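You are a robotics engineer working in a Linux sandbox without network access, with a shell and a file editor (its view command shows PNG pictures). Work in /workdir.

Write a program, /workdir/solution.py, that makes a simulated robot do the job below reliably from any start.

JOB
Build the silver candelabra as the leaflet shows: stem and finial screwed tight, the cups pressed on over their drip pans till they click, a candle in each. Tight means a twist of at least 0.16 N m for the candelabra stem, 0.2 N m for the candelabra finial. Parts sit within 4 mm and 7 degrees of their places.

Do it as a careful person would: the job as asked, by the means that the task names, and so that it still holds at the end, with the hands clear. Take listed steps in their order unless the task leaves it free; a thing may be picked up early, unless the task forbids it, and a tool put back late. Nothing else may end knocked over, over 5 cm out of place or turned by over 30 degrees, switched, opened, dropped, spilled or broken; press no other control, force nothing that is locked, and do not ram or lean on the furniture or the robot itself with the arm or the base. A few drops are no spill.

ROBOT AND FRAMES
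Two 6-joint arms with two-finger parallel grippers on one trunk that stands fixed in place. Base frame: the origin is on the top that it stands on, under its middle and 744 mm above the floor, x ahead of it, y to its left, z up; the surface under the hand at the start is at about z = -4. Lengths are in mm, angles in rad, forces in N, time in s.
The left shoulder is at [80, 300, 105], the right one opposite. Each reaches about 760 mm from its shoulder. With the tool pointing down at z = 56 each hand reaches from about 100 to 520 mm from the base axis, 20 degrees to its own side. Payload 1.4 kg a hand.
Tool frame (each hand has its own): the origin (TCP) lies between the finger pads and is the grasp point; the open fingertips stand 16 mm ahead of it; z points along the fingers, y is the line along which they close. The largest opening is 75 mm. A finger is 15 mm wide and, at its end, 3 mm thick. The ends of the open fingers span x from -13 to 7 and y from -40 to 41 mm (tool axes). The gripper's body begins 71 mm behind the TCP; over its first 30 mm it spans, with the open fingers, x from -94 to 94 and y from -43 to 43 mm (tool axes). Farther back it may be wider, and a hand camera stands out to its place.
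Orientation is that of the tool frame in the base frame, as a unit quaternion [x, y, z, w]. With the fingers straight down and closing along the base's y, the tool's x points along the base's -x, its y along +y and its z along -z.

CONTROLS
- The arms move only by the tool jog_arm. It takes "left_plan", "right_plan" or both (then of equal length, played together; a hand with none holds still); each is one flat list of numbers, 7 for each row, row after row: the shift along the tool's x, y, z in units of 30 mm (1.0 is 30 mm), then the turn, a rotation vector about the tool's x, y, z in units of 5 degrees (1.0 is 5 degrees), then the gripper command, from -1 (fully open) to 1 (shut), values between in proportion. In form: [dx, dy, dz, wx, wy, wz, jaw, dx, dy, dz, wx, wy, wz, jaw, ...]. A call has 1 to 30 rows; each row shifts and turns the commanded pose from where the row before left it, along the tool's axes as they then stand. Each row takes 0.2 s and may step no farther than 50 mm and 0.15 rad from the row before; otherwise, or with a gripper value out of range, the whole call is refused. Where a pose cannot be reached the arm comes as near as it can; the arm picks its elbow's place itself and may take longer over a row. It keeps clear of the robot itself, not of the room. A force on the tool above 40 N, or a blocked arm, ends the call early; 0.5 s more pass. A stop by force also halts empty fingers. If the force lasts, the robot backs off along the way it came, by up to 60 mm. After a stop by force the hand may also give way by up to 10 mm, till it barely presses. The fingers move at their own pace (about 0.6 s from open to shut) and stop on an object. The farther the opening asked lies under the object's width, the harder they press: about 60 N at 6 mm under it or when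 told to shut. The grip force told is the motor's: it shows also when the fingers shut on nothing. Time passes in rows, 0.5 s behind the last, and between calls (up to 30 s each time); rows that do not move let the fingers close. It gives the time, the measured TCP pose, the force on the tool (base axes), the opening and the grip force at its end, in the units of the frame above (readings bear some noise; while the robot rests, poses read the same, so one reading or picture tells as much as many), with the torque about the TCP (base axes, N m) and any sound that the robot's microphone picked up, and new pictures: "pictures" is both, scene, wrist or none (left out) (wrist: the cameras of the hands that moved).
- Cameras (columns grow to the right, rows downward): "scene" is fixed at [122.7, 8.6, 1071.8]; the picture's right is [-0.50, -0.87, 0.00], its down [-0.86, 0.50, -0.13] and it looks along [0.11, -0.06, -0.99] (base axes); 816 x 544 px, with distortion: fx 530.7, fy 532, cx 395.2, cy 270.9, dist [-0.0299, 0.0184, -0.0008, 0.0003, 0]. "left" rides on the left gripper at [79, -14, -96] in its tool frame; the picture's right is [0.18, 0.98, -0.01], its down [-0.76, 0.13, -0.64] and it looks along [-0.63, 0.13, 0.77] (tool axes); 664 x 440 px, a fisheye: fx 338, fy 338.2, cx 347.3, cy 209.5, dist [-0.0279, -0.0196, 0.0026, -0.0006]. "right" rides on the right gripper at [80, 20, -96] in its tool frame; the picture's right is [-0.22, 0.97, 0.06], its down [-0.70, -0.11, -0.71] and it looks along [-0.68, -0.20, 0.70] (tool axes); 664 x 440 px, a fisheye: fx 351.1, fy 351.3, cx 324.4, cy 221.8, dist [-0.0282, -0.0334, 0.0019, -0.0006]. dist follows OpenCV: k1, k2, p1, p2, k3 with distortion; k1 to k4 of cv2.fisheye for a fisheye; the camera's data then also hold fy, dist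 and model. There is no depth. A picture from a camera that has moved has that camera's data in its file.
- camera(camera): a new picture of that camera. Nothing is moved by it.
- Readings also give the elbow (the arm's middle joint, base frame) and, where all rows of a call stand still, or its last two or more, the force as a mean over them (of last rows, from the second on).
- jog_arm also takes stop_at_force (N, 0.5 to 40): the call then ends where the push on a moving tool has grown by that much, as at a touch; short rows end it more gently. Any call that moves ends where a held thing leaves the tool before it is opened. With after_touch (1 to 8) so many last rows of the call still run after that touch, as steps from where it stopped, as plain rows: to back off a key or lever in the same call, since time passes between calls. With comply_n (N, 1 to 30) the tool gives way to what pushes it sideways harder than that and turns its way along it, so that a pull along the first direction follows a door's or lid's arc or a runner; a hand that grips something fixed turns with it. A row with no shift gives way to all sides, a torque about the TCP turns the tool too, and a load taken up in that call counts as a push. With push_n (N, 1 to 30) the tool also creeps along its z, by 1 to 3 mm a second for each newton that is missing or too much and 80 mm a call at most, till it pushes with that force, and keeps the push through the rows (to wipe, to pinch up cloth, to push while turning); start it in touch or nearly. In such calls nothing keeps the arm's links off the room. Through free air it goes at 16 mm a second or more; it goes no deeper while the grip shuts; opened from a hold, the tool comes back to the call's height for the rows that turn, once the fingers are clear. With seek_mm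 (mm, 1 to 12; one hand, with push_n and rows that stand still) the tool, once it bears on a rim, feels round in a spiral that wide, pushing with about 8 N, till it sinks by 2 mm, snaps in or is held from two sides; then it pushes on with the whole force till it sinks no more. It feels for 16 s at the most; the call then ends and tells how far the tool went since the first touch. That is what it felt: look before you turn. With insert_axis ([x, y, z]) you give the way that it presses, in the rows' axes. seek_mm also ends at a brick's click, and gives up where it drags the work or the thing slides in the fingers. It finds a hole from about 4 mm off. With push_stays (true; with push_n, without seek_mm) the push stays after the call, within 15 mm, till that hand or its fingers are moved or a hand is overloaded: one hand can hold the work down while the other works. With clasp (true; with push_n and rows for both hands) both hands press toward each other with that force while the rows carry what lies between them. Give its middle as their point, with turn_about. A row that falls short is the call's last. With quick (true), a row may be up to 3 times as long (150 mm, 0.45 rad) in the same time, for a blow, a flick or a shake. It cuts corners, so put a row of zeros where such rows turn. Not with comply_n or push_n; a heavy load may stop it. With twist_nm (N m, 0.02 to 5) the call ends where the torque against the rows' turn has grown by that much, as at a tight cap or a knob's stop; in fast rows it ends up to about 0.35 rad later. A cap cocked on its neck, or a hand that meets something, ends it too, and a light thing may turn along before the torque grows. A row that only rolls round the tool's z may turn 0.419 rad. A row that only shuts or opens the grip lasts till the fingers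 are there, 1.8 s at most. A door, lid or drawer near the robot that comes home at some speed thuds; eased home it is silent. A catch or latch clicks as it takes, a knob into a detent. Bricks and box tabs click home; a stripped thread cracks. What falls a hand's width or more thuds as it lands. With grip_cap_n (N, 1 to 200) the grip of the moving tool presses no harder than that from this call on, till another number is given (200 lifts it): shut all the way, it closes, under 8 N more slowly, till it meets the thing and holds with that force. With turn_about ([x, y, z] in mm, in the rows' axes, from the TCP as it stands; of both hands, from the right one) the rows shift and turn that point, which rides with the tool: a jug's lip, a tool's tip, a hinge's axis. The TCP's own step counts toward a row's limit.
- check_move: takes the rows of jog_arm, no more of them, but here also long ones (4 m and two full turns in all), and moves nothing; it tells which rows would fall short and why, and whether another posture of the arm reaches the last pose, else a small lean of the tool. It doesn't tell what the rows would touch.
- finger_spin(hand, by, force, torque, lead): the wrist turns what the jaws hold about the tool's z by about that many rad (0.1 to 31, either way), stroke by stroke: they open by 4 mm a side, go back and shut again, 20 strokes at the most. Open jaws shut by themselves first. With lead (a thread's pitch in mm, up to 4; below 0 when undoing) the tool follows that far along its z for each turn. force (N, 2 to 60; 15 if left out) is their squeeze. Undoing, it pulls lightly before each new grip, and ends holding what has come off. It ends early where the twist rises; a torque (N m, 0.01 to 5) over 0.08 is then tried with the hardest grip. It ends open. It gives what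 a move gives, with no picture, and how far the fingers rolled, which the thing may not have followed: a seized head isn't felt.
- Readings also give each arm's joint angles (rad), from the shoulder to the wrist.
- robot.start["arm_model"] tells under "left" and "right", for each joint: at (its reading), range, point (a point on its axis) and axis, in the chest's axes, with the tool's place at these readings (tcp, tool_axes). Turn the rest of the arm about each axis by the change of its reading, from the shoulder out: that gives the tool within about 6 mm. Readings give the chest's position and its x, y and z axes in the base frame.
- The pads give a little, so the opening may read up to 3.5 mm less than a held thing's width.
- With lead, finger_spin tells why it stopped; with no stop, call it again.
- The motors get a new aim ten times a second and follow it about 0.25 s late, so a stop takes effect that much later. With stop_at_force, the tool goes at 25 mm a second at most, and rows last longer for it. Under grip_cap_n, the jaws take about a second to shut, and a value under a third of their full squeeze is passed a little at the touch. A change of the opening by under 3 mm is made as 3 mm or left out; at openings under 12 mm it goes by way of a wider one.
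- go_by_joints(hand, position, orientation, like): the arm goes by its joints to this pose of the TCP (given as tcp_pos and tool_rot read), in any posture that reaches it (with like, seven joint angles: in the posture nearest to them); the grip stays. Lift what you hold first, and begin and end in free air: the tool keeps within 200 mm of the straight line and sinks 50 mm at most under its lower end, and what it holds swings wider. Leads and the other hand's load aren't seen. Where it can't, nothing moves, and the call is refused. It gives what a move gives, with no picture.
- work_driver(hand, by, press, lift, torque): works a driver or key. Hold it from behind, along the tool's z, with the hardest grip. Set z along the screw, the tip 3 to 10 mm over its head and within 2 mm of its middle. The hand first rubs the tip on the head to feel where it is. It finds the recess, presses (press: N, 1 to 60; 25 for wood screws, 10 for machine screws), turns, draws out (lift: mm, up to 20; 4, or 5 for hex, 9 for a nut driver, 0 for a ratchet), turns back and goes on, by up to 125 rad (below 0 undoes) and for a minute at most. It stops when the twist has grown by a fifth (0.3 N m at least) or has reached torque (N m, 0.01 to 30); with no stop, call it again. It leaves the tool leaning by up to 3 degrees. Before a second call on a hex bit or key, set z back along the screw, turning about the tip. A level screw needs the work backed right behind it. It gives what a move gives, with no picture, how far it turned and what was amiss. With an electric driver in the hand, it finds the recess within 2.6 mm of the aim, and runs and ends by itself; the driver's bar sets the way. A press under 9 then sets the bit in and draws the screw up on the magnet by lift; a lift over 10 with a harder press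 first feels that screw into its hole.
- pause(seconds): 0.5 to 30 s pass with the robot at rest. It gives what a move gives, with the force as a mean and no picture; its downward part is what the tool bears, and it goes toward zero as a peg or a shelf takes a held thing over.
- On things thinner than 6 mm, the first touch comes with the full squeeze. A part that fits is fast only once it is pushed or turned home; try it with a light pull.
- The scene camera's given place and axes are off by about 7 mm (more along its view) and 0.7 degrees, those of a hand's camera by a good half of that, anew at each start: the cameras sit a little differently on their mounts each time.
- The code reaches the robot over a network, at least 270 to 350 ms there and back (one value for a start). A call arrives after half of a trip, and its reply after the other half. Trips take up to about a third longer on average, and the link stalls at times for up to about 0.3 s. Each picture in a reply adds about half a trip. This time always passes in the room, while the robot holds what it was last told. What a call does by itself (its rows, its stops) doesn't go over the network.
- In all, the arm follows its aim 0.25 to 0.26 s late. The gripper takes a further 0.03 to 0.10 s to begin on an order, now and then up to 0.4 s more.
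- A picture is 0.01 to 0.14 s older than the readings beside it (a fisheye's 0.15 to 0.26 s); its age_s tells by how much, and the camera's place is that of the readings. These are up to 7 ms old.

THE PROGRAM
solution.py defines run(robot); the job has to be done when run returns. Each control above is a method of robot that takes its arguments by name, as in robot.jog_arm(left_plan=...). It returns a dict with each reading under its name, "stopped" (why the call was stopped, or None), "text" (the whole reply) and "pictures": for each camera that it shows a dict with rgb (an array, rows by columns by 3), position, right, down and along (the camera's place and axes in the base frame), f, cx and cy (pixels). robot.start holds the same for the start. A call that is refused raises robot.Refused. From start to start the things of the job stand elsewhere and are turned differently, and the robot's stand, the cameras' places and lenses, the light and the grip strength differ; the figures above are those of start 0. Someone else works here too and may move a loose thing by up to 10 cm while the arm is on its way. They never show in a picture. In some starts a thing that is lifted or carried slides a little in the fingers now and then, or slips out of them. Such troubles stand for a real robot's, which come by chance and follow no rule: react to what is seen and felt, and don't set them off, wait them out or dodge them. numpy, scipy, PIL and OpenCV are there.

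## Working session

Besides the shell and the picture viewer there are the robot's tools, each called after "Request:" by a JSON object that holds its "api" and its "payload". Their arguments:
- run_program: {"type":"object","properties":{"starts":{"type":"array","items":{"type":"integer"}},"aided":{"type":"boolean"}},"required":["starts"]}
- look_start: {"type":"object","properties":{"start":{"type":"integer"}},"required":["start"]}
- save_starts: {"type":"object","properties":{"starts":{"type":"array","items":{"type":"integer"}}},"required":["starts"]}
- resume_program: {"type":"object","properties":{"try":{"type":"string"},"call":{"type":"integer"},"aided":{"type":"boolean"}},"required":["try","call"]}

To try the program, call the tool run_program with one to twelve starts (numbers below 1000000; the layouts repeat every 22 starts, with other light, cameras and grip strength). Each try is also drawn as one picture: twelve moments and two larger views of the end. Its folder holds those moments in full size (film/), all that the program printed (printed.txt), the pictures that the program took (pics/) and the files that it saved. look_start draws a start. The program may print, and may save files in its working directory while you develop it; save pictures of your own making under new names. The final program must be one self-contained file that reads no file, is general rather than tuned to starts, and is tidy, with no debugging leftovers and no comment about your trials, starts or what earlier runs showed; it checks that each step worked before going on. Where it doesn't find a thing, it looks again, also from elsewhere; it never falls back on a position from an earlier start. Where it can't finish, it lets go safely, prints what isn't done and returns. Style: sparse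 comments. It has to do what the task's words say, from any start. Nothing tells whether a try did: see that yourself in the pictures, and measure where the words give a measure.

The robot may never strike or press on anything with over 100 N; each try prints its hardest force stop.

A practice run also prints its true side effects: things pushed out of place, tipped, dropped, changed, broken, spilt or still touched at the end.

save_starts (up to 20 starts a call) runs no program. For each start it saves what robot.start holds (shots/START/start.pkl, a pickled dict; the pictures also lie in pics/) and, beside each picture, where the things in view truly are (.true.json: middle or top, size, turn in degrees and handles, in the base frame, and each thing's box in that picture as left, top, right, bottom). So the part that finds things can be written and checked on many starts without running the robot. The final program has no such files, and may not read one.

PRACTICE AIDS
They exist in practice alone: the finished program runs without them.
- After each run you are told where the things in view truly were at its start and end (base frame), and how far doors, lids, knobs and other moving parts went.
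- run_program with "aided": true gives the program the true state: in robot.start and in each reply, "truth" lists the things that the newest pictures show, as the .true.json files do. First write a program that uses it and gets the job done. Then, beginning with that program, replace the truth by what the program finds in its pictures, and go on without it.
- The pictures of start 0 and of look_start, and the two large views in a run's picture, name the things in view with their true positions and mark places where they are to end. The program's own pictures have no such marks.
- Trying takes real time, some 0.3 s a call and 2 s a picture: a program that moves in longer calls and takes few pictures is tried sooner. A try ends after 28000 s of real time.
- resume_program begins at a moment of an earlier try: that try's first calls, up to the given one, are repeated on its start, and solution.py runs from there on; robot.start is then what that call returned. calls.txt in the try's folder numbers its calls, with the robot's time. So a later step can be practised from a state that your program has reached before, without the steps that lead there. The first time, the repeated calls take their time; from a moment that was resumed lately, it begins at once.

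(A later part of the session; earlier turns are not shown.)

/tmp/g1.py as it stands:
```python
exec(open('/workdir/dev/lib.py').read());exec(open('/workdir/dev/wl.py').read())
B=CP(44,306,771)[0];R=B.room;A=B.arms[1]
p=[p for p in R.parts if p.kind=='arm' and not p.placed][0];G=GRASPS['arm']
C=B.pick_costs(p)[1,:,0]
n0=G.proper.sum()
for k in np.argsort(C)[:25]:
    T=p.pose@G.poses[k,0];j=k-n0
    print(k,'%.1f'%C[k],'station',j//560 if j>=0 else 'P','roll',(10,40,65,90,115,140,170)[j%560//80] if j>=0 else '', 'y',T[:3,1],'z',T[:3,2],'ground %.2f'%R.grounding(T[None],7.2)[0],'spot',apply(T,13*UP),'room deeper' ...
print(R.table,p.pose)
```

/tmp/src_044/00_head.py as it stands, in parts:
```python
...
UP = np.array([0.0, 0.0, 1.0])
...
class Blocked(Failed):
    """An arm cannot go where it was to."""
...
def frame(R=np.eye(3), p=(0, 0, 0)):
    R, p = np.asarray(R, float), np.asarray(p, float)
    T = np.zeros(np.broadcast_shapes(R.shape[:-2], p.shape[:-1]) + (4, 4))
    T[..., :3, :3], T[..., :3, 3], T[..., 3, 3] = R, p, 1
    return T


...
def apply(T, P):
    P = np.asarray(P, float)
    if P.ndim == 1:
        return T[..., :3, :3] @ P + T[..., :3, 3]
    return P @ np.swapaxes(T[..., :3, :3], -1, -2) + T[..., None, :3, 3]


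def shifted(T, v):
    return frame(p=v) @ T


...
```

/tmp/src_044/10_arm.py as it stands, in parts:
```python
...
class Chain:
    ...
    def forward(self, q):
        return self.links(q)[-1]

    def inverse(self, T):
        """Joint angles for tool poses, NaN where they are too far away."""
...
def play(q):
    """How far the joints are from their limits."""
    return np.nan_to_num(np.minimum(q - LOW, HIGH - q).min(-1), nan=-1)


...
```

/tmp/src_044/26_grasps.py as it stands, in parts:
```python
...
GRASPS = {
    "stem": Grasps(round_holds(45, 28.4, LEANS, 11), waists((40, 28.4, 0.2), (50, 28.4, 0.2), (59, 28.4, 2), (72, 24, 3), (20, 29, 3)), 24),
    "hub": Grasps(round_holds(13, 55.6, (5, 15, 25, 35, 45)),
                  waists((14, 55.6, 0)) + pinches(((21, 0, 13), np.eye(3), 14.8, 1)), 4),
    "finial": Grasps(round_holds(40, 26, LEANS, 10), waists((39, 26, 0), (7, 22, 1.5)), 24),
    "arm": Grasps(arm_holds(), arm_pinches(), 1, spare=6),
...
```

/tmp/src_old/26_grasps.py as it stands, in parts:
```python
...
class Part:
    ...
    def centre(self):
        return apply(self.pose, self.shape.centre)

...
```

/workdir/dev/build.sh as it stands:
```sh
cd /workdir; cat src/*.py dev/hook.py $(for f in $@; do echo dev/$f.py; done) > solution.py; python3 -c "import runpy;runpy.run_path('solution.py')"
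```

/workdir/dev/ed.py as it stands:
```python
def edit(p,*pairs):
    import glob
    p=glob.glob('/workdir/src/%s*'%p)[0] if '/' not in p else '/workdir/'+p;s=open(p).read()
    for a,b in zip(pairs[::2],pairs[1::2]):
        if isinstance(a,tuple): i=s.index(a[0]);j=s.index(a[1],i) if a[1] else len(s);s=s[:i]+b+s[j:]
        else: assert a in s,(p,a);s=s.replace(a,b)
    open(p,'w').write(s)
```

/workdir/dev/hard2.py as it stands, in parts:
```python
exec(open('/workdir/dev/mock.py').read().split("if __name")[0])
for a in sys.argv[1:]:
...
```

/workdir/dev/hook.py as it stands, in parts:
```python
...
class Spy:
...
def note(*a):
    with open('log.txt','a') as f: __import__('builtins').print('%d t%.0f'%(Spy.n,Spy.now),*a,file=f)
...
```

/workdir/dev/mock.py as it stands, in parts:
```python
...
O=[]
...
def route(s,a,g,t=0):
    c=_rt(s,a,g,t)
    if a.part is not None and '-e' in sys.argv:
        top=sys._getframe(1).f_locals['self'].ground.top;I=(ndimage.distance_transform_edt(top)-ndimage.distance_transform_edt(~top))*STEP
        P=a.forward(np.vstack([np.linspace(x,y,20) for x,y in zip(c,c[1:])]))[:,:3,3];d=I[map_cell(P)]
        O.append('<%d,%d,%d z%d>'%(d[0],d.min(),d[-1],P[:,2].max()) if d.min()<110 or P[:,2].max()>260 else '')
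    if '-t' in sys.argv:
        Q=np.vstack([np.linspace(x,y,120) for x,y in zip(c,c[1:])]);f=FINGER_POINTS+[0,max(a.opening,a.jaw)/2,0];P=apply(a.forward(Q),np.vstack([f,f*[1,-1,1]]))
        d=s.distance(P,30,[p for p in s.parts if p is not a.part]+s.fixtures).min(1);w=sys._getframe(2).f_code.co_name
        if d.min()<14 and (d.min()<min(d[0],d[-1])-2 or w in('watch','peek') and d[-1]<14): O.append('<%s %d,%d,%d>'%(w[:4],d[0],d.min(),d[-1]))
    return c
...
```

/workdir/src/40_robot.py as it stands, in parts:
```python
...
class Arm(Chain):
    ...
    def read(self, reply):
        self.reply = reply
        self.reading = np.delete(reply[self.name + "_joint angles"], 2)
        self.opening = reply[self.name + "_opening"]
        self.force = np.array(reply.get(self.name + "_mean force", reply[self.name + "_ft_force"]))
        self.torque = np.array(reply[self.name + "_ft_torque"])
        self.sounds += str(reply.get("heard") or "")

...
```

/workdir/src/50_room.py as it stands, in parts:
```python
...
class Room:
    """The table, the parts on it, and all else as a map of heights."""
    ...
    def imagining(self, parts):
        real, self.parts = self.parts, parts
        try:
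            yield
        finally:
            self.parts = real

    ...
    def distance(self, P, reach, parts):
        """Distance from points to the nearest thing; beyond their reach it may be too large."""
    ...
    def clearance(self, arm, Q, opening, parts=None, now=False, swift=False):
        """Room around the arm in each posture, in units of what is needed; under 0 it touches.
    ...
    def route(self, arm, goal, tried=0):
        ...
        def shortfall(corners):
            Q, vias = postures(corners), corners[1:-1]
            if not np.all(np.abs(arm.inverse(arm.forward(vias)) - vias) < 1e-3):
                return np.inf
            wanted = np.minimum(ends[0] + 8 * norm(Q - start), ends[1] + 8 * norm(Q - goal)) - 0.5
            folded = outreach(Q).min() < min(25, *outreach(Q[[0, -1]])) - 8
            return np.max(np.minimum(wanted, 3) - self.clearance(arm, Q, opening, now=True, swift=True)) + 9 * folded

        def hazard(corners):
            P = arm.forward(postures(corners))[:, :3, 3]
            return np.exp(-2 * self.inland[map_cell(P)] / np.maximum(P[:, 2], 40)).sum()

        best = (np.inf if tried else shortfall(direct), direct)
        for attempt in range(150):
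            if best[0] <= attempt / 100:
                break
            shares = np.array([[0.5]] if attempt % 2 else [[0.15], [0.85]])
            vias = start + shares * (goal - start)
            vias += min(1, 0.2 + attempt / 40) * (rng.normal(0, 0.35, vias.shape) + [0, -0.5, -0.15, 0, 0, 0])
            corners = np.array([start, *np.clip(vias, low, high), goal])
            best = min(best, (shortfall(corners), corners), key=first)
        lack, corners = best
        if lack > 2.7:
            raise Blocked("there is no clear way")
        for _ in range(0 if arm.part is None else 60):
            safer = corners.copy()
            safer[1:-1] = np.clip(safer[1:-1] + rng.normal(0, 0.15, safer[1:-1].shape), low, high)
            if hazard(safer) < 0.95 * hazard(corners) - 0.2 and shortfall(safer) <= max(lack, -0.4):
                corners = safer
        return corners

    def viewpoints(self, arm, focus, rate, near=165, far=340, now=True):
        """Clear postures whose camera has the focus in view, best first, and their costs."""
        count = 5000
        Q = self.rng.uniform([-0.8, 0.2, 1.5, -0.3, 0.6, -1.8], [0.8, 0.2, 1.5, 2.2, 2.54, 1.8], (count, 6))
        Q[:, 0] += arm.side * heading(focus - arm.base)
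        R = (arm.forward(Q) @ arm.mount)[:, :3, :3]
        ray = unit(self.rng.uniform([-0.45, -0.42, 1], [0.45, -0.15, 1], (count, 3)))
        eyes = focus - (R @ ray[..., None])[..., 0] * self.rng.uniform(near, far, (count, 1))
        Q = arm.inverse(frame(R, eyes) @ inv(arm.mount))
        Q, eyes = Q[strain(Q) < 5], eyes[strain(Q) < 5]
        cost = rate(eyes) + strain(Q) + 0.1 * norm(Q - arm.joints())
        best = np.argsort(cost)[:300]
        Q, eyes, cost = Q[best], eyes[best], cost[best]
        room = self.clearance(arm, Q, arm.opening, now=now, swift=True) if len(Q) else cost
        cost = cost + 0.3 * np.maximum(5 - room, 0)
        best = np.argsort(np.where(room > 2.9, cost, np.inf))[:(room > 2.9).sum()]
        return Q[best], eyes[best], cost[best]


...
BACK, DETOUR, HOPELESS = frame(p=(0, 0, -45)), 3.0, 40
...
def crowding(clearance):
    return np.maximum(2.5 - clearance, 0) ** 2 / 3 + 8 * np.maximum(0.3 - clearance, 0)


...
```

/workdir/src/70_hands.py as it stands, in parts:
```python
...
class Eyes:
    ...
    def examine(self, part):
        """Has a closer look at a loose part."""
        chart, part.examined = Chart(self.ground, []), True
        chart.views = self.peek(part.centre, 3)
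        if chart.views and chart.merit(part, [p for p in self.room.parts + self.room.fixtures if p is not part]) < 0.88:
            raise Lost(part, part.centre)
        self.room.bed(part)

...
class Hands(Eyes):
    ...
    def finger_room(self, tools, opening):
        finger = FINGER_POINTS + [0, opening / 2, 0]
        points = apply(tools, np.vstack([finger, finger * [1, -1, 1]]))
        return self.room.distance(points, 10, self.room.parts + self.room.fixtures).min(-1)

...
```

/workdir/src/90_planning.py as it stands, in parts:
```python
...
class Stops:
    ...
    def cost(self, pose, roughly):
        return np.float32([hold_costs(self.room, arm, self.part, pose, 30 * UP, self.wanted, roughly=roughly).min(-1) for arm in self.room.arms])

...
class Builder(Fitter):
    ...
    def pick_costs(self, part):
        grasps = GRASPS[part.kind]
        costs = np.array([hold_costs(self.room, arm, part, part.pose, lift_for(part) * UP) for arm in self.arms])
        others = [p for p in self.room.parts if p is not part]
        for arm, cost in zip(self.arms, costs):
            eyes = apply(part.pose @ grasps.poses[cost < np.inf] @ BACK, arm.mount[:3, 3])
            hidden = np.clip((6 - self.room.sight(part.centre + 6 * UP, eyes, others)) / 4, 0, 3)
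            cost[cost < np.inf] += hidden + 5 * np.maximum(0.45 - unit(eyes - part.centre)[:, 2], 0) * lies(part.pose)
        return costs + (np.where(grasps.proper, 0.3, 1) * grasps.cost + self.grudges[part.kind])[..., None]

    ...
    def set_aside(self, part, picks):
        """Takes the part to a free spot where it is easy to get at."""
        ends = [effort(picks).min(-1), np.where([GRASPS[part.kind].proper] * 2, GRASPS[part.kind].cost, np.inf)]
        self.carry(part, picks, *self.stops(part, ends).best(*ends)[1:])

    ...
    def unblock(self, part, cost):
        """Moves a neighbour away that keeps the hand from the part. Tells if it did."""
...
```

```bash
cd /workdir && export OMP_NUM_THREADS=1; python3 - <<'E'
exec(open('/workdir/dev/ed.py').read())
edit('50','''            corners = np.array([start, *np.clip(vias, low, high), goal])
''','''            backs = arm.inverse(arm.forward(direct) @ BACK @ frame(p=rng.normal(0, 15, (2, 3))))
            leaving, coming = (ends < 4) & (play(backs) > 0.1) & (rng.random(2) < min(0.5, attempt / 20))
            corners = np.array([start, *backs[:int(leaving)], *np.clip(vias, low, high), *backs[1:1 + coming], goal])
''')
s=open('/workdir/dev/mock.py').read()
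s=s.replace("        if d.min()<14 and","""        cl=s.clearance(a,Q,max(a.opening,a.jaw),now=True,swift=True)
        if cl.min()<min(1.5,cl[0]-.7,cl[-1]-.7): O.append('{%s %.1f,%.1f,%.1f}'%(w[:4],cl[0],cl.min(),cl[-1]))
        if d.min()<14 and""")
open('/workdir/dev/mock.py','w').write(s)
E
(timeout 570 python3 dev/mock.py -t 4 0 9 > /tmp/m0.txt 2>&1 &  timeout 570 python3 dev/mock.py -t 20 7 18 > /tmp/m7.txt 2>&1; wait); cat /tmp/m0.txt /tmp/m7.txt
```

```text
4 cpu152 t1196 stR r170 huR fiR_ fiL r135 arL arL[1,4] arL_ arR arL[1,9] M11 H {reac 15.5,-1.9,-0.9} paR paR paR paR cuR p60 cuR p67 cuR_ cuL p54 cuR_ cuR p51 caR caR caR caR
0 cpu143 t1195 stL r155 huL_ huR fiL_[5,0] fiL l125 arL arR[1,4] arR arL[2,10] M9 H paR paL paR paR cuR p61 cuR p67 cuL p72 cuR_ cuL p59 caR caR caL caR
9 cpu198 t1476 stR_ stL r170 cuR_ drag[ 341. -342.   22.] r170 cuR_ huR_ huR fiR_ fiR r135 arL arL[1,8] M16 !(the arm sits badly in the fingers) arR_ arR arL[1,8] M11 H arL[2,9] M8 H paR paR paR paR cuR p54 cuR p51 cuR p53 cuR_[4,0] cuL p63 caR caR caR caR
20 cpu178 t1429 stR r170 {reac 1.9,0.7,1.4} <reac 22,4,9> drag[ 363. -360.   19.] r170 huR_ huR fiR r135 arR arL[1,9] M9 H arR_ arR[1,9] M10 H arR[11,6] M5 H <reac 112,12,15> paR paR paR paR cuR p80 cuR p72 cuR_ cuR p55 cuR_ cuR p51 caR caR caR caR
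7 cpu135 t1197 stR r170 huR fiR r135 arL arR[0,4] arR[1,6] M6 H arR[1,6] M5 H paR paR paR paR cuR p66 cuR_ cuR p53 cuR_[4,0] cuR p62 cuR_[8,0] cuR p38 caR caR caR caR
18 cpu222 t1248 stR r170 drag[ 338. -223.   25.] r170 huR fiL_ fiR r135 arL arL[0,4] arR arR paR paR paR paR cuR p61 cuR p56 cuR_ cuR p72 cuR_ cuR p66 caR caR caR caR
```

```bash
cd /workdir && export OMP_NUM_THREADS=1; python3 - <<'E'
exec(open('/workdir/dev/ed.py').read())
edit('50',('''        if lack > 2.7:''','''    def viewpoints'''),'''        for _ in range(60):
            safer = corners.copy()
            safer[1:-1] = np.clip(safer[1:-1] + rng.normal(0, rng.uniform(0.04, 0.2), safer[1:-1].shape), low, high)
            if lack > 0 or arm.part is not None and hazard(safer) < 0.95 * hazard(corners) - 0.2:
                if (less := shortfall(safer)) <= max(lack, -0.4):
                    lack, corners = less, safer
        if lack > 2.7:
            raise Blocked("there is no clear way")
        return corners

''')
edit('90','''            eyes = apply(part.pose @ grasps.poses[cost < np.inf] @ BACK, arm.mount[:3, 3])
''','''            tools = part.pose @ grasps.poses[cost < np.inf]
            eyes = apply(tools @ BACK, arm.mount[:3, 3])
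            with self.room.imagining(others):
                hemmed = 2 * crowding(self.finger_room(shifted(tools, 5 * UP), 14)) * (part.kind == "arm")
''','cost[cost < np.inf] += hidden + 5','cost[cost < np.inf] += hemmed + hidden + 5')
E
sed -n '/    def route/,/    def viewpoints/p' src/50_room.py; python3 /tmp/g1.py | head -6 | cut -c1-100
```

```text
    def route(self, arm, goal, tried=0):
        """Corners of a joint path to the goal. A part is carried low and well over the table, in case it slips."""
        start, rng = arm.joints(), np.random.default_rng(tried)
        low, high = np.maximum(LOW + 0.1, [-9, -0.6, 0.5, -9, -9, -9]), HIGH - 0.1
        if play(goal) < 0:
            raise Blocked("the goal is out of reach")
        opening, direct = max(arm.opening, arm.jaw), np.array([start, goal])
        ends = self.clearance(arm, direct, opening, now=True, swift=True)

        def postures(corners):
            return np.vstack([np.linspace(a, b, int(np.abs((a - b) * [2, 2, 2, 1, 1, 1]).max() / 0.08) + 2)
                              for a, b in zip(corners, corners[1:])])

        def shortfall(corners):
            Q, vias = postures(corners), corners[1:-1]
            if not np.all(np.abs(arm.inverse(arm.forward(vias)) - vias) < 1e-3):
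                return np.inf
            wanted = np.minimum(ends[0] + 8 * norm(Q - start), ends[1] + 8 * norm(Q - goal)) - 0.5
            folded = outreach(Q).min() < min(25, *outreach(Q[[0, -1]])) - 8
            return np.max(np.minimum(wanted, 3) - self.clearance(arm, Q, opening, now=True, swift=True)) + 9 * folded

        def hazard(corners):
            P = arm.forward(postures(corners))[:, :3, 3]
            return np.exp(-2 * self.inland[map_cell(P)] / np.maximum(P[:, 2], 40)).sum()

        best = (np.inf if tried else shortfall(direct), direct)
        for attempt in range(150):
            if best[0] <= attempt / 100:
                break
            shares = np.array([[0.5]] if attempt % 2 else [[0.15], [0.85]])
            vias = start + shares * (goal - start)
            vias += min(1, 0.2 + attempt / 40) * (rng.normal(0, 0.35, vias.shape) + [0, -0.5, -0.15, 0, 0, 0])
            backs = arm.inverse(arm.forward(direct) @ BACK @ frame(p=rng.normal(0, 15, (2, 3))))
            leaving, coming = (ends < 4) & (play(backs) > 0.1) & (rng.random(2) < min(0.5, attempt / 20))
            corners = np.array([start, *backs[:int(leaving)], *np.clip(vias, low, high), *backs[1:1 + coming], goal])
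            best = min(best, (shortfall(corners), corners), key=first)
        lack, corners = best
        for _ in range(60):
            safer = corners.copy()
            safer[1:-1] = np.clip(safer[1:-1] + rng.normal(0, rng.uniform(0.04, 0.2), safer[1:-1].shape), low, high)
            if lack > 0 or arm.part is not None and hazard(safer) < 0.95 * hazard(corners) - 0.2:
                if (less := shortfall(safer)) <= max(lack, -0.4):
                    lack, corners = less, safer
        if lack > 2.7:
            raise Blocked("there is no clear way")
        return corners

    def viewpoints(self, arm, focus, rate, near=165, far=340, now=True):
2190 5.1 station 1 roll 140 y [ 0.67 -0.17  0.72] z [ 0.59 -0.47 -0.65] ground 0.59 spot [ 625.78 -6
2673 5.3 station 2 roll 115 y [ 0.42 -0.75  0.51] z [ 0.46 -0.31 -0.83] ground 0.85 spot [ 633.51 -6
1886 5.6 station 1 roll 40 y [-0.67  0.17 -0.72] z [ 0.74  0.13 -0.66] ground 0.59 spot [ 625.78 -62
1890 6.4 station 1 roll 40 y [-0.67  0.17 -0.72] z [ 0.59 -0.47 -0.65] ground 0.59 spot [ 625.78 -62
2193 8.0 station 1 roll 140 y [ 0.67 -0.17  0.72] z [ 0.73 -0.02 -0.68] ground 0.59 spot [ 625.78 -6
2189 9.0 station 1 roll 140 y [ 0.67 -0.17  0.72] z [ 0.51 -0.6  -0.61] ground 0.60 spot [ 625.78 -6
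```

```bash
cd /workdir && export OMP_NUM_THREADS=1; python3 - <<'E'
exec(open('/workdir/dev/ed.py').read())
edit('90','''            tools = part.pose @ grasps.poses[cost < np.inf]
            eyes = apply(tools @ BACK, arm.mount[:3, 3])
            with self.room.imagining(others):
                hemmed = 2 * crowding(self.finger_room(shifted(tools, 5 * UP), 14)) * (part.kind == "arm")
''','''            eyes = apply(part.pose @ grasps.poses[cost < np.inf] @ BACK, arm.mount[:3, 3])
''','cost[cost < np.inf] += hemmed + hidden + 5','cost[cost < np.inf] += hidden + 5')
E
cat > dev/xv.py <<'E'
# far arm of layout 20: variants
STOP=lambda k,B:Spy.fails>=5 or Spy.now>800
def mr(s,kind):
    if not hasattr(s,'var'):
        s.var=int(np.asarray(s.arms[0].robot.start['pictures']['left']['rgb']).sum())%3;note('# VARIANT',s.var);n0=GRASPS['arm'].proper.sum()
        if s.var!=1: GRASPS['arm'].cost[n0+560:n0+1120]+=4
        if s.var!=0: Room.grounding=lambda self,tools,width:np.clip((8+width/2-self.distance(apply(tools,12.5*UP),40,self.fixtures))/5,0,1)
    o=[p for p in s.room.parts if p.kind=='arm' and p.centre[0]>600 and p.centre[1]<-500]
    if not o: raise SystemExit
    p=o[0];picks=s.pick_costs(p)
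    if not p.examined: s.examine(p)
    elif picks.min()<4 or not s.unblock(p,picks.min()): s.set_aside(p,picks)
    return True
Builder.make_room=mr;Builder.weigh_site=lambda s:None
E
sed 's/^C=B.pick_costs/Room.grounding=lambda self,tools,width:np.clip((8+width\/2-self.distance(apply(tools,12.5*UP),40,self.fixtures))\/5,0,1)\nC=B.pick_costs/' /tmp/g1.py > /tmp/g3.py; python3 /tmp/g3.py | head -6 | cut -c1-100; sh dev/build.sh xv
```

```text
2192 5.1 station 1 roll 140 y [ 0.67 -0.17  0.72] z [ 0.7  -0.18 -0.69] ground 0.15 spot [ 625.78 -6
1888 5.1 station 1 roll 40 y [-0.67  0.17 -0.72] z [ 0.7  -0.18 -0.69] ground 0.15 spot [ 625.78 -62
2673 7.9 station 2 roll 115 y [ 0.42 -0.75  0.51] z [ 0.46 -0.31 -0.83] ground 0.56 spot [ 633.51 -6
1889 8.7 station 1 roll 40 y [-0.67  0.17 -0.72] z [ 0.65 -0.33 -0.68] ground 0.15 spot [ 625.78 -62
1887 9.5 station 1 roll 40 y [-0.67  0.17 -0.72] z [ 0.73 -0.02 -0.68] ground 0.15 spot [ 625.78 -62
2191 9.8 station 1 roll 140 y [ 0.67 -0.17  0.72] z [ 0.65 -0.33 -0.68] ground 0.15 spot [ 625.78 -6
```

Request:
{"api": "run_program", "payload": {"starts": [328,350,372,394,416,438,460,482,504,526,548,570], "aided": true}}

```text
start 328: the program ran to its end; ended at 405 s after 163 calls; force stops 0; side effects: none; picture: runs/045_start328/film.png
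truly, at the start (base frame, mm): candelabra foot middle [259.0, -392.0, 15.0], turned -93.0 degrees; candelabra hub middle [163.0, -239.0, 2.0], turned 27.0 degrees; candelabra arm middle [554.0, -644.0, 11.0], turned -166.0 degrees; drip pan middle [497.0, -143.0, 13.0], turned 104.0 degrees; red candle middle [461.0, 5.0, 46.0], turned 109.0 degrees; candelabra arm middle [548.0, -276.0, 0.0], turned 102.0 degrees; drip pan middle [419.0, -162.0, 13.0], turned 75.0 degrees; red candle middle [383.0, -14.0, 46.0], turned 59.0 degrees; candelabra arm middle [569.0, -35.0, 0.0], turned 90.0 degrees; drip pan middle [342.0, -181.0, 13.0], turned -36.0 degrees; red candle middle [306.0, -33.0, 46.0], turned 63.0 degrees; candelabra arm middle [675.0, -641.0, 7.0], turned -15.0 degrees; drip pan middle [264.0, -200.0, 13.0], turned -78.0 degrees; red candle middle [228.0, -52.0, 46.0], turned 64.0 degrees; candelabra stem middle [490.0, -343.0, 5.0], turned 161.0 degrees; candelabra finial middle [332.0, -507.0, 5.0], turned -153.0 degrees
truly, at the end (base frame, mm): candelabra foot middle [259.0, -392.0, 15.0], turned -93.0 degrees; candelabra hub middle [163.0, -239.0, 2.0], turned 27.0 degrees; candelabra arm middle [554.0, -644.0, 11.0], turned -166.0 degrees; drip pan middle [497.0, -143.0, 13.0], turned 104.0 degrees; red candle middle [461.0, 5.0, 46.0], turned 109.0 degrees; candelabra arm middle [548.0, -276.0, 0.0], turned 102.0 degrees; drip pan middle [419.0, -162.0, 13.0], turned 75.0 degrees; red candle middle [383.0, -14.0, 46.0], turned 59.0 degrees; candelabra arm middle [569.0, -35.0, 0.0], turned 90.0 degrees; drip pan middle [342.0, -181.0, 13.0], turned -36.0 degrees; red candle middle [306.0, -33.0, 46.0], turned 63.0 degrees; candelabra arm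 middle [216.0, -587.0, 0.0], turned 0.0 degrees; drip pan middle [264.0, -200.0, 13.0], turned -78.0 degrees; red candle middle [228.0, -52.0, 46.0], turned 64.0 degrees; candelabra stem middle [490.0, -343.0, 5.0], turned 161.0 degrees; candelabra finial middle [332.0, -507.0, 5.0], turned -153.0 degrees

start 350: the program ran to its end; ended at 608 s after 252 calls; force stops 0; side effects: none; picture: runs/045_start350/film.png
truly, at the start (base frame, mm): candelabra foot middle [259.0, -392.0, 15.0], turned -93.0 degrees; candelabra hub middle [163.0, -239.0, 2.0], turned 27.0 degrees; candelabra arm middle [554.0, -644.0, 11.0], turned -166.0 degrees; drip pan middle [497.0, -143.0, 13.0], turned 104.0 degrees; red candle middle [461.0, 5.0, 46.0], turned 109.0 degrees; candelabra arm middle [548.0, -276.0, 0.0], turned 102.0 degrees; drip pan middle [419.0, -162.0, 13.0], turned 75.0 degrees; red candle middle [383.0, -14.0, 46.0], turned 59.0 degrees; candelabra arm middle [569.0, -35.0, 0.0], turned 90.0 degrees; drip pan middle [342.0, -181.0, 13.0], turned -36.0 degrees; red candle middle [306.0, -33.0, 46.0], turned 63.0 degrees; candelabra arm middle [675.0, -641.0, 7.0], turned -15.0 degrees; drip pan middle [264.0, -200.0, 13.0], turned -78.0 degrees; red candle middle [228.0, -52.0, 46.0], turned 64.0 degrees; candelabra stem middle [490.0, -343.0, 5.0], turned 161.0 degrees; candelabra finial middle [332.0, -507.0, 5.0], turned -153.0 degrees
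truly, at the end (base frame, mm): candelabra foot middle [259.0, -392.0, 15.0], turned -93.0 degrees; candelabra hub middle [163.0, -239.0, 2.0], turned 27.0 degrees; candelabra arm middle [554.0, -644.0, 11.0], turned -166.0 degrees; drip pan middle [497.0, -143.0, 13.0], turned 104.0 degrees; red candle middle [461.0, 5.0, 46.0], turned 109.0 degrees; candelabra arm middle [548.0, -276.0, 0.0], turned 102.0 degrees; drip pan middle [419.0, -162.0, 13.0], turned 75.0 degrees; red candle middle [383.0, -14.0, 46.0], turned 59.0 degrees; candelabra arm middle [569.0, -35.0, 0.0], turned 90.0 degrees; drip pan middle [342.0, -181.0, 13.0], turned -36.0 degrees; red candle middle [306.0, -33.0, 46.0], turned 63.0 degrees; candelabra arm middle [671.0, -700.0, 4.0], turned -70.0 degrees; drip pan middle [264.0, -200.0, 13.0], turned -78.0 degrees; red candle middle [228.0, -52.0, 46.0], turned 64.0 degrees; candelabra stem middle [490.0, -343.0, 5.0], turned 161.0 degrees; candelabra finial middle [332.0, -507.0, 5.0], turned -153.0 degrees

start 372: the program ran to its end; ended at 406 s after 158 calls; force stops 0; side effects: none; picture: runs/045_start372/film.png
truly, at the start (base frame, mm): candelabra foot middle [259.0, -392.0, 15.0], turned -93.0 degrees; candelabra hub middle [163.0, -239.0, 2.0], turned 27.0 degrees; candelabra arm middle [554.0, -644.0, 11.0], turned -166.0 degrees; drip pan middle [497.0, -143.0, 13.0], turned 104.0 degrees; red candle middle [461.0, 5.0, 46.0], turned 109.0 degrees; candelabra arm middle [548.0, -276.0, 0.0], turned 102.0 degrees; drip pan middle [419.0, -162.0, 13.0], turned 75.0 degrees; red candle middle [383.0, -14.0, 46.0], turned 59.0 degrees; candelabra arm middle [569.0, -35.0, 0.0], turned 90.0 degrees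; drip pan middle [342.0, -181.0, 13.0], turned -36.0 degrees; red candle middle [306.0, -33.0, 46.0], turned 63.0 degrees; candelabra arm middle [675.0, -641.0, 7.0], turned -15.0 degrees; drip pan middle [264.0, -200.0, 13.0], turned -78.0 degrees; red candle middle [228.0, -52.0, 46.0], turned 64.0 degrees; candelabra stem middle [490.0, -343.0, 5.0], turned 161.0 degrees; candelabra finial middle [332.0, -507.0, 5.0], turned -153.0 degrees
truly, at the end (base frame, mm): candelabra foot middle [259.0, -392.0, 15.0], turned -93.0 degrees; candelabra hub middle [163.0, -239.0, 2.0], turned 27.0 degrees; candelabra arm middle [554.0, -644.0, 11.0], turned -166.0 degrees; drip pan middle [497.0, -143.0, 13.0], turned 104.0 degrees; red candle middle [461.0, 5.0, 46.0], turned 109.0 degrees; candelabra arm middle [548.0, -276.0, 0.0], turned 102.0 degrees; drip pan middle [419.0, -162.0, 13.0], turned 75.0 degrees; red candle middle [383.0, -14.0, 46.0], turned 59.0 degrees; candelabra arm middle [569.0, -35.0, 0.0], turned 90.0 degrees; drip pan middle [342.0, -181.0, 13.0], turned -36.0 degrees; red candle middle [306.0, -33.0, 46.0], turned 63.0 degrees; candelabra arm middle [214.0, -586.0, 0.0], turned -32.0 degrees; drip pan middle [264.0, -200.0, 13.0], turned -78.0 degrees; red candle middle [228.0, -52.0, 46.0], turned 64.0 degrees; candelabra stem middle [490.0, -343.0, 5.0], turned 161.0 degrees; candelabra finial middle [332.0, -507.0, 5.0], turned -153.0 degrees

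start 394: the program ran to its end; ended at 616 s after 257 calls; force stops 0; side effects: none; picture: runs/045_start394/film.png
truly, at the start (base frame, mm): candelabra foot middle [259.0, -392.0, 15.0], turned -93.0 degrees; candelabra hub middle [163.0, -239.0, 2.0], turned 27.0 degrees; candelabra arm middle [554.0, -644.0, 11.0], turned -166.0 degrees; drip pan middle [497.0, -143.0, 13.0], turned 104.0 degrees; red candle middle [461.0, 5.0, 46.0], turned 109.0 degrees; candelabra arm middle [548.0, -276.0, 0.0], turned 102.0 degrees; drip pan middle [419.0, -162.0, 13.0], turned 75.0 degrees; red candle middle [383.0, -14.0, 46.0], turned 59.0 degrees; candelabra arm middle [569.0, -35.0, 0.0], turned 90.0 degrees; drip pan middle [342.0, -181.0, 13.0], turned -36.0 degrees; red candle middle [306.0, -33.0, 46.0], turned 63.0 degrees; candelabra arm middle [675.0, -641.0, 7.0], turned -15.0 degrees; drip pan middle [264.0, -200.0, 13.0], turned -78.0 degrees; red candle middle [228.0, -52.0, 46.0], turned 64.0 degrees; candelabra stem middle [490.0, -343.0, 5.0], turned 161.0 degrees; candelabra finial middle [332.0, -507.0, 5.0], turned -153.0 degrees
truly, at the end (base frame, mm): candelabra foot middle [259.0, -392.0, 15.0], turned -93.0 degrees; candelabra hub middle [163.0, -239.0, 2.0], turned 27.0 degrees; candelabra arm middle [554.0, -644.0, 11.0], turned -166.0 degrees; drip pan middle [497.0, -143.0, 13.0], turned 104.0 degrees; red candle middle [461.0, 5.0, 46.0], turned 109.0 degrees; candelabra arm middle [548.0, -276.0, 0.0], turned 102.0 degrees; drip pan middle [419.0, -162.0, 13.0], turned 75.0 degrees; red candle middle [383.0, -14.0, 46.0], turned 59.0 degrees; candelabra arm middle [569.0, -35.0, 0.0], turned 90.0 degrees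; drip pan middle [342.0, -181.0, 13.0], turned -36.0 degrees; red candle middle [306.0, -33.0, 46.0], turned 63.0 degrees; candelabra arm middle [215.0, -590.0, 0.0], turned -2.0 degrees; drip pan middle [264.0, -200.0, 13.0], turned -78.0 degrees; red candle middle [228.0, -52.0, 46.0], turned 64.0 degrees; candelabra stem middle [490.0, -343.0, 5.0], turned 161.0 degrees; candelabra finial middle [332.0, -507.0, 5.0], turned -153.0 degrees

start 416: the program ran to its end; ended at 395 s after 168 calls; force stops 0; side effects: none; picture: runs/045_start416/film.png
truly, at the start (base frame, mm): candelabra foot middle [259.0, -392.0, 15.0], turned -93.0 degrees; candelabra hub middle [163.0, -239.0, 2.0], turned 27.0 degrees; candelabra arm middle [554.0, -644.0, 11.0], turned -166.0 degrees; drip pan middle [497.0, -143.0, 13.0], turned 104.0 degrees; red candle middle [461.0, 5.0, 46.0], turned 109.0 degrees; candelabra arm middle [548.0, -276.0, 0.0], turned 102.0 degrees; drip pan middle [419.0, -162.0, 13.0], turned 75.0 degrees; red candle middle [383.0, -14.0, 46.0], turned 59.0 degrees; candelabra arm middle [569.0, -35.0, 0.0], turned 90.0 degrees; drip pan middle [342.0, -181.0, 13.0], turned -36.0 degrees; red candle middle [306.0, -33.0, 46.0], turned 63.0 degrees; candelabra arm middle [675.0, -641.0, 7.0], turned -15.0 degrees; drip pan middle [264.0, -200.0, 13.0], turned -78.0 degrees; red candle middle [228.0, -52.0, 46.0], turned 64.0 degrees; candelabra stem middle [490.0, -343.0, 5.0], turned 161.0 degrees; candelabra finial middle [332.0, -507.0, 5.0], turned -153.0 degrees
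truly, at the end (base frame, mm): candelabra foot middle [259.0, -392.0, 15.0], turned -93.0 degrees; candelabra hub middle [163.0, -239.0, 2.0], turned 27.0 degrees; candelabra arm middle [554.0, -644.0, 11.0], turned -166.0 degrees; drip pan middle [497.0, -143.0, 13.0], turned 104.0 degrees; red candle middle [461.0, 5.0, 46.0], turned 109.0 degrees; candelabra arm middle [548.0, -276.0, 0.0], turned 102.0 degrees; drip pan middle [419.0, -162.0, 13.0], turned 75.0 degrees; red candle middle [383.0, -14.0, 46.0], turned 59.0 degrees; candelabra arm middle [569.0, -35.0, 0.0], turned 90.0 degrees; drip pan middle [342.0, -181.0, 13.0], turned -36.0 degrees; red candle middle [306.0, -33.0, 46.0], turned 63.0 degrees; candelabra arm middle [219.0, -588.0, 0.0], turned 1.0 degrees; drip pan middle [264.0, -200.0, 13.0], turned -78.0 degrees; red candle middle [228.0, -52.0, 46.0], turned 64.0 degrees; candelabra stem middle [490.0, -343.0, 5.0], turned 161.0 degrees; candelabra finial middle [332.0, -507.0, 5.0], turned -153.0 degrees

start 438: the program ran to its end; ended at 391 s after 159 calls; force stops 0; side effects: none; picture: runs/045_start438/film.png
truly, at the start (base frame, mm): candelabra foot middle [259.0, -392.0, 15.0], turned -93.0 degrees; candelabra hub middle [163.0, -239.0, 2.0], turned 27.0 degrees; candelabra arm middle [554.0, -644.0, 11.0], turned -166.0 degrees; drip pan middle [497.0, -143.0, 13.0], turned 104.0 degrees; red candle middle [461.0, 5.0, 46.0], turned 109.0 degrees; candelabra arm middle [548.0, -276.0, 0.0], turned 102.0 degrees; drip pan middle [419.0, -162.0, 13.0], turned 75.0 degrees; red candle middle [383.0, -14.0, 46.0], turned 59.0 degrees; candelabra arm middle [569.0, -35.0, 0.0], turned 90.0 degrees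; drip pan middle [342.0, -181.0, 13.0], turned -36.0 degrees; red candle middle [306.0, -33.0, 46.0], turned 63.0 degrees; candelabra arm middle [675.0, -641.0, 7.0], turned -15.0 degrees; drip pan middle [264.0, -200.0, 13.0], turned -78.0 degrees; red candle middle [228.0, -52.0, 46.0], turned 64.0 degrees; candelabra stem middle [490.0, -343.0, 5.0], turned 161.0 degrees; candelabra finial middle [332.0, -507.0, 5.0], turned -153.0 degrees
truly, at the end (base frame, mm): candelabra foot middle [259.0, -392.0, 15.0], turned -93.0 degrees; candelabra hub middle [163.0, -239.0, 2.0], turned 27.0 degrees; candelabra arm middle [554.0, -644.0, 11.0], turned -166.0 degrees; drip pan middle [497.0, -143.0, 13.0], turned 104.0 degrees; red candle middle [461.0, 5.0, 46.0], turned 109.0 degrees; candelabra arm middle [548.0, -276.0, 0.0], turned 102.0 degrees; drip pan middle [419.0, -162.0, 13.0], turned 75.0 degrees; red candle middle [383.0, -14.0, 46.0], turned 59.0 degrees; candelabra arm middle [569.0, -35.0, 0.0], turned 90.0 degrees; drip pan middle [342.0, -181.0, 13.0], turned -36.0 degrees; red candle middle [306.0, -33.0, 46.0], turned 63.0 degrees; candelabra arm middle [216.0, -587.0, 0.0], turned -27.0 degrees; drip pan middle [264.0, -200.0, 13.0], turned -78.0 degrees; red candle middle [228.0, -52.0, 46.0], turned 64.0 degrees; candelabra stem middle [490.0, -343.0, 5.0], turned 161.0 degrees; candelabra finial middle [332.0, -507.0, 5.0], turned -153.0 degrees

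start 460: the program ran to its end; ended at 601 s after 257 calls; force stops 0; side effects: none; picture: runs/045_start460/film.png
truly, at the start (base frame, mm): candelabra foot middle [259.0, -392.0, 15.0], turned -93.0 degrees; candelabra hub middle [163.0, -239.0, 2.0], turned 27.0 degrees; candelabra arm middle [554.0, -644.0, 11.0], turned -166.0 degrees; drip pan middle [497.0, -143.0, 13.0], turned 104.0 degrees; red candle middle [461.0, 5.0, 46.0], turned 109.0 degrees; candelabra arm middle [548.0, -276.0, 0.0], turned 102.0 degrees; drip pan middle [419.0, -162.0, 13.0], turned 75.0 degrees; red candle middle [383.0, -14.0, 46.0], turned 59.0 degrees; candelabra arm middle [569.0, -35.0, 0.0], turned 90.0 degrees; drip pan middle [342.0, -181.0, 13.0], turned -36.0 degrees; red candle middle [306.0, -33.0, 46.0], turned 63.0 degrees; candelabra arm middle [675.0, -641.0, 7.0], turned -15.0 degrees; drip pan middle [264.0, -200.0, 13.0], turned -78.0 degrees; red candle middle [228.0, -52.0, 46.0], turned 64.0 degrees; candelabra stem middle [490.0, -343.0, 5.0], turned 161.0 degrees; candelabra finial middle [332.0, -507.0, 5.0], turned -153.0 degrees
truly, at the end (base frame, mm): candelabra foot middle [259.0, -392.0, 15.0], turned -93.0 degrees; candelabra hub middle [163.0, -239.0, 2.0], turned 27.0 degrees; candelabra arm middle [554.0, -644.0, 11.0], turned -166.0 degrees; drip pan middle [497.0, -143.0, 13.0], turned 104.0 degrees; red candle middle [461.0, 5.0, 46.0], turned 109.0 degrees; candelabra arm middle [548.0, -276.0, 0.0], turned 102.0 degrees; drip pan middle [419.0, -162.0, 13.0], turned 75.0 degrees; red candle middle [383.0, -14.0, 46.0], turned 59.0 degrees; candelabra arm middle [569.0, -35.0, 0.0], turned 90.0 degrees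; drip pan middle [342.0, -181.0, 13.0], turned -36.0 degrees; red candle middle [306.0, -33.0, 46.0], turned 63.0 degrees; candelabra arm middle [697.0, -705.0, 4.0], turned -47.0 degrees; drip pan middle [264.0, -200.0, 13.0], turned -78.0 degrees; red candle middle [228.0, -52.0, 46.0], turned 64.0 degrees; candelabra stem middle [490.0, -343.0, 5.0], turned 161.0 degrees; candelabra finial middle [332.0, -507.0, 5.0], turned -153.0 degrees

start 482: the program ran to its end; ended at 227 s after 103 calls; force stops 0; side effects: none; picture: runs/045_start482/film.png
truly, at the start (base frame, mm): candelabra foot middle [259.0, -392.0, 15.0], turned -93.0 degrees; candelabra hub middle [163.0, -239.0, 2.0], turned 27.0 degrees; candelabra arm middle [554.0, -644.0, 11.0], turned -166.0 degrees; drip pan middle [497.0, -143.0, 13.0], turned 104.0 degrees; red candle middle [461.0, 5.0, 46.0], turned 109.0 degrees; candelabra arm middle [548.0, -276.0, 0.0], turned 102.0 degrees; drip pan middle [419.0, -162.0, 13.0], turned 75.0 degrees; red candle middle [383.0, -14.0, 46.0], turned 59.0 degrees; candelabra arm middle [569.0, -35.0, 0.0], turned 90.0 degrees; drip pan middle [342.0, -181.0, 13.0], turned -36.0 degrees; red candle middle [306.0, -33.0, 46.0], turned 63.0 degrees; candelabra arm middle [675.0, -641.0, 7.0], turned -15.0 degrees; drip pan middle [264.0, -200.0, 13.0], turned -78.0 degrees; red candle middle [228.0, -52.0, 46.0], turned 64.0 degrees; candelabra stem middle [490.0, -343.0, 5.0], turned 161.0 degrees; candelabra finial middle [332.0, -507.0, 5.0], turned -153.0 degrees
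truly, at the end (base frame, mm): candelabra foot middle [259.0, -392.0, 15.0], turned -93.0 degrees; candelabra hub middle [163.0, -239.0, 2.0], turned 27.0 degrees; candelabra arm middle [554.0, -644.0, 11.0], turned -166.0 degrees; drip pan middle [497.0, -143.0, 13.0], turned 104.0 degrees; red candle middle [461.0, 5.0, 46.0], turned 109.0 degrees; candelabra arm middle [548.0, -276.0, 0.0], turned 102.0 degrees; drip pan middle [419.0, -162.0, 13.0], turned 75.0 degrees; red candle middle [383.0, -14.0, 46.0], turned 59.0 degrees; candelabra arm middle [569.0, -35.0, 0.0], turned 90.0 degrees; drip pan middle [342.0, -181.0, 13.0], turned -36.0 degrees; red candle middle [306.0, -33.0, 46.0], turned 63.0 degrees; candelabra arm middle [675.0, -641.0, 7.0], turned -15.0 degrees; drip pan middle [264.0, -200.0, 13.0], turned -78.0 degrees; red candle middle [228.0, -52.0, 46.0], turned 64.0 degrees; candelabra stem middle [490.0, -343.0, 5.0], turned 161.0 degrees; candelabra finial middle [332.0, -507.0, 5.0], turned -153.0 degrees

start 504: the program ran to its end; ended at 1068 s after 464 calls; force stops 0; side effects: candelabra arm on the floor; picture: runs/045_start504/film.png
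truly, at the start (base frame, mm): candelabra foot middle [259.0, -392.0, 15.0], turned -93.0 degrees; candelabra hub middle [163.0, -239.0, 2.0], turned 27.0 degrees; candelabra arm middle [554.0, -644.0, 11.0], turned -166.0 degrees; drip pan middle [497.0, -143.0, 13.0], turned 104.0 degrees; red candle middle [461.0, 5.0, 46.0], turned 109.0 degrees; candelabra arm middle [548.0, -276.0, 0.0], turned 102.0 degrees; drip pan middle [419.0, -162.0, 13.0], turned 75.0 degrees; red candle middle [383.0, -14.0, 46.0], turned 59.0 degrees; candelabra arm middle [569.0, -35.0, 0.0], turned 90.0 degrees; drip pan middle [342.0, -181.0, 13.0], turned -36.0 degrees; red candle middle [306.0, -33.0, 46.0], turned 63.0 degrees; candelabra arm middle [675.0, -641.0, 7.0], turned -15.0 degrees; drip pan middle [264.0, -200.0, 13.0], turned -78.0 degrees; red candle middle [228.0, -52.0, 46.0], turned 64.0 degrees; candelabra stem middle [490.0, -343.0, 5.0], turned 161.0 degrees; candelabra finial middle [332.0, -507.0, 5.0], turned -153.0 degrees
truly, at the end (base frame, mm): candelabra foot middle [259.0, -392.0, 15.0], turned -93.0 degrees; candelabra hub middle [163.0, -239.0, 2.0], turned 27.0 degrees; candelabra arm middle [554.0, -644.0, 11.0], turned -165.0 degrees; drip pan middle [497.0, -143.0, 13.0], turned 104.0 degrees; red candle middle [461.0, 5.0, 46.0], turned 109.0 degrees; candelabra arm middle [548.0, -276.0, 0.0], turned 102.0 degrees; drip pan middle [419.0, -162.0, 13.0], turned 75.0 degrees; red candle middle [383.0, -14.0, 46.0], turned 59.0 degrees; candelabra arm middle [569.0, -35.0, 0.0], turned 90.0 degrees; drip pan middle [342.0, -181.0, 13.0], turned -36.0 degrees; red candle middle [306.0, -33.0, 46.0], turned 63.0 degrees; candelabra arm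 middle [181.0, -780.0, -740.0], turned -38.0 degrees; drip pan middle [264.0, -200.0, 13.0], turned -78.0 degrees; red candle middle [228.0, -52.0, 46.0], turned 64.0 degrees; candelabra stem middle [490.0, -343.0, 5.0], turned 161.0 degrees; candelabra finial middle [332.0, -507.0, 5.0], turned -153.0 degrees

start 526: the program ran to its end; ended at 674 s after 283 calls; force stops 0; side effects: none; picture: runs/045_start526/film.png
truly, at the start (base frame, mm): candelabra foot middle [259.0, -392.0, 15.0], turned -93.0 degrees; candelabra hub middle [163.0, -239.0, 2.0], turned 27.0 degrees; candelabra arm middle [554.0, -644.0, 11.0], turned -166.0 degrees; drip pan middle [497.0, -143.0, 13.0], turned 104.0 degrees; red candle middle [461.0, 5.0, 46.0], turned 109.0 degrees; candelabra arm middle [548.0, -276.0, 0.0], turned 102.0 degrees; drip pan middle [419.0, -162.0, 13.0], turned 75.0 degrees; red candle middle [383.0, -14.0, 46.0], turned 59.0 degrees; candelabra arm middle [569.0, -35.0, 0.0], turned 90.0 degrees; drip pan middle [342.0, -181.0, 13.0], turned -36.0 degrees; red candle middle [306.0, -33.0, 46.0], turned 63.0 degrees; candelabra arm middle [675.0, -641.0, 7.0], turned -15.0 degrees; drip pan middle [264.0, -200.0, 13.0], turned -78.0 degrees; red candle middle [228.0, -52.0, 46.0], turned 64.0 degrees; candelabra stem middle [490.0, -343.0, 5.0], turned 161.0 degrees; candelabra finial middle [332.0, -507.0, 5.0], turned -153.0 degrees
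truly, at the end (base frame, mm): candelabra foot middle [259.0, -392.0, 15.0], turned -93.0 degrees; candelabra hub middle [163.0, -239.0, 2.0], turned 27.0 degrees; candelabra arm middle [551.0, -636.0, 10.0], turned -169.0 degrees; drip pan middle [497.0, -143.0, 13.0], turned 104.0 degrees; red candle middle [461.0, 5.0, 46.0], turned 109.0 degrees; candelabra arm middle [548.0, -276.0, 0.0], turned 102.0 degrees; drip pan middle [419.0, -162.0, 13.0], turned 75.0 degrees; red candle middle [383.0, -14.0, 46.0], turned 59.0 degrees; candelabra arm middle [569.0, -35.0, 0.0], turned 90.0 degrees; drip pan middle [342.0, -181.0, 13.0], turned -36.0 degrees; red candle middle [306.0, -33.0, 46.0], turned 63.0 degrees; candelabra arm middle [673.0, -711.0, 4.0], turned -65.0 degrees; drip pan middle [264.0, -200.0, 13.0], turned -78.0 degrees; red candle middle [228.0, -52.0, 46.0], turned 64.0 degrees; candelabra stem middle [490.0, -343.0, 5.0], turned 161.0 degrees; candelabra finial middle [332.0, -507.0, 5.0], turned -153.0 degrees

start 548: the program ran to its end; ended at 442 s after 182 calls; force stops 0; side effects: none; picture: runs/045_start548/film.png
truly, at the start (base frame, mm): candelabra foot middle [259.0, -392.0, 15.0], turned -93.0 degrees; candelabra hub middle [163.0, -239.0, 2.0], turned 27.0 degrees; candelabra arm middle [554.0, -644.0, 11.0], turned -166.0 degrees; drip pan middle [497.0, -143.0, 13.0], turned 104.0 degrees; red candle middle [461.0, 5.0, 46.0], turned 109.0 degrees; candelabra arm middle [548.0, -276.0, 0.0], turned 102.0 degrees; drip pan middle [419.0, -162.0, 13.0], turned 75.0 degrees; red candle middle [383.0, -14.0, 46.0], turned 59.0 degrees; candelabra arm middle [569.0, -35.0, 0.0], turned 90.0 degrees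; drip pan middle [342.0, -181.0, 13.0], turned -36.0 degrees; red candle middle [306.0, -33.0, 46.0], turned 63.0 degrees; candelabra arm middle [675.0, -641.0, 7.0], turned -15.0 degrees; drip pan middle [264.0, -200.0, 13.0], turned -78.0 degrees; red candle middle [228.0, -52.0, 46.0], turned 64.0 degrees; candelabra stem middle [490.0, -343.0, 5.0], turned 161.0 degrees; candelabra finial middle [332.0, -507.0, 5.0], turned -153.0 degrees
truly, at the end (base frame, mm): candelabra foot middle [259.0, -392.0, 15.0], turned -93.0 degrees; candelabra hub middle [163.0, -239.0, 2.0], turned 27.0 degrees; candelabra arm middle [554.0, -644.0, 11.0], turned -166.0 degrees; drip pan middle [497.0, -143.0, 13.0], turned 104.0 degrees; red candle middle [461.0, 5.0, 46.0], turned 109.0 degrees; candelabra arm middle [548.0, -276.0, 0.0], turned 102.0 degrees; drip pan middle [419.0, -162.0, 13.0], turned 75.0 degrees; red candle middle [383.0, -14.0, 46.0], turned 59.0 degrees; candelabra arm middle [569.0, -35.0, 0.0], turned 90.0 degrees; drip pan middle [342.0, -181.0, 13.0], turned -36.0 degrees; red candle middle [306.0, -33.0, 46.0], turned 63.0 degrees; candelabra arm middle [425.0, -327.0, 0.0], turned 140.0 degrees; drip pan middle [264.0, -200.0, 13.0], turned -78.0 degrees; red candle middle [228.0, -52.0, 46.0], turned 64.0 degrees; candelabra stem middle [490.0, -343.0, 5.0], turned 161.0 degrees; candelabra finial middle [332.0, -507.0, 5.0], turned -153.0 degrees

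start 570: the program ran to its end; ended at 506 s after 209 calls; force stops 0; side effects: none; picture: runs/045_start570/film.png
truly, at the start (base frame, mm): candelabra foot middle [259.0, -392.0, 15.0], turned -93.0 degrees; candelabra hub middle [163.0, -239.0, 2.0], turned 27.0 degrees; candelabra arm middle [554.0, -644.0, 11.0], turned -166.0 degrees; drip pan middle [497.0, -143.0, 13.0], turned 104.0 degrees; red candle middle [461.0, 5.0, 46.0], turned 109.0 degrees; candelabra arm middle [548.0, -276.0, 0.0], turned 102.0 degrees; drip pan middle [419.0, -162.0, 13.0], turned 75.0 degrees; red candle middle [383.0, -14.0, 46.0], turned 59.0 degrees; candelabra arm middle [569.0, -35.0, 0.0], turned 90.0 degrees; drip pan middle [342.0, -181.0, 13.0], turned -36.0 degrees; red candle middle [306.0, -33.0, 46.0], turned 63.0 degrees; candelabra arm middle [675.0, -641.0, 7.0], turned -15.0 degrees; drip pan middle [264.0, -200.0, 13.0], turned -78.0 degrees; red candle middle [228.0, -52.0, 46.0], turned 64.0 degrees; candelabra stem middle [490.0, -343.0, 5.0], turned 161.0 degrees; candelabra finial middle [332.0, -507.0, 5.0], turned -153.0 degrees
truly, at the end (base frame, mm): candelabra foot middle [259.0, -392.0, 15.0], turned -93.0 degrees; candelabra hub middle [163.0, -239.0, 2.0], turned 27.0 degrees; candelabra arm middle [554.0, -644.0, 11.0], turned -166.0 degrees; drip pan middle [497.0, -143.0, 13.0], turned 104.0 degrees; red candle middle [461.0, 5.0, 46.0], turned 109.0 degrees; candelabra arm middle [548.0, -276.0, 0.0], turned 102.0 degrees; drip pan middle [419.0, -162.0, 13.0], turned 75.0 degrees; red candle middle [383.0, -14.0, 46.0], turned 59.0 degrees; candelabra arm middle [569.0, -35.0, 0.0], turned 90.0 degrees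; drip pan middle [342.0, -181.0, 13.0], turned -36.0 degrees; red candle middle [306.0, -33.0, 46.0], turned 63.0 degrees; candelabra arm middle [216.0, -592.0, 0.0], turned -111.0 degrees; drip pan middle [264.0, -200.0, 13.0], turned -78.0 degrees; red candle middle [228.0, -52.0, 46.0], turned 64.0 degrees; candelabra stem middle [490.0, -343.0, 5.0], turned 161.0 degrees; candelabra finial middle [332.0, -507.0, 5.0], turned -153.0 degrees
```

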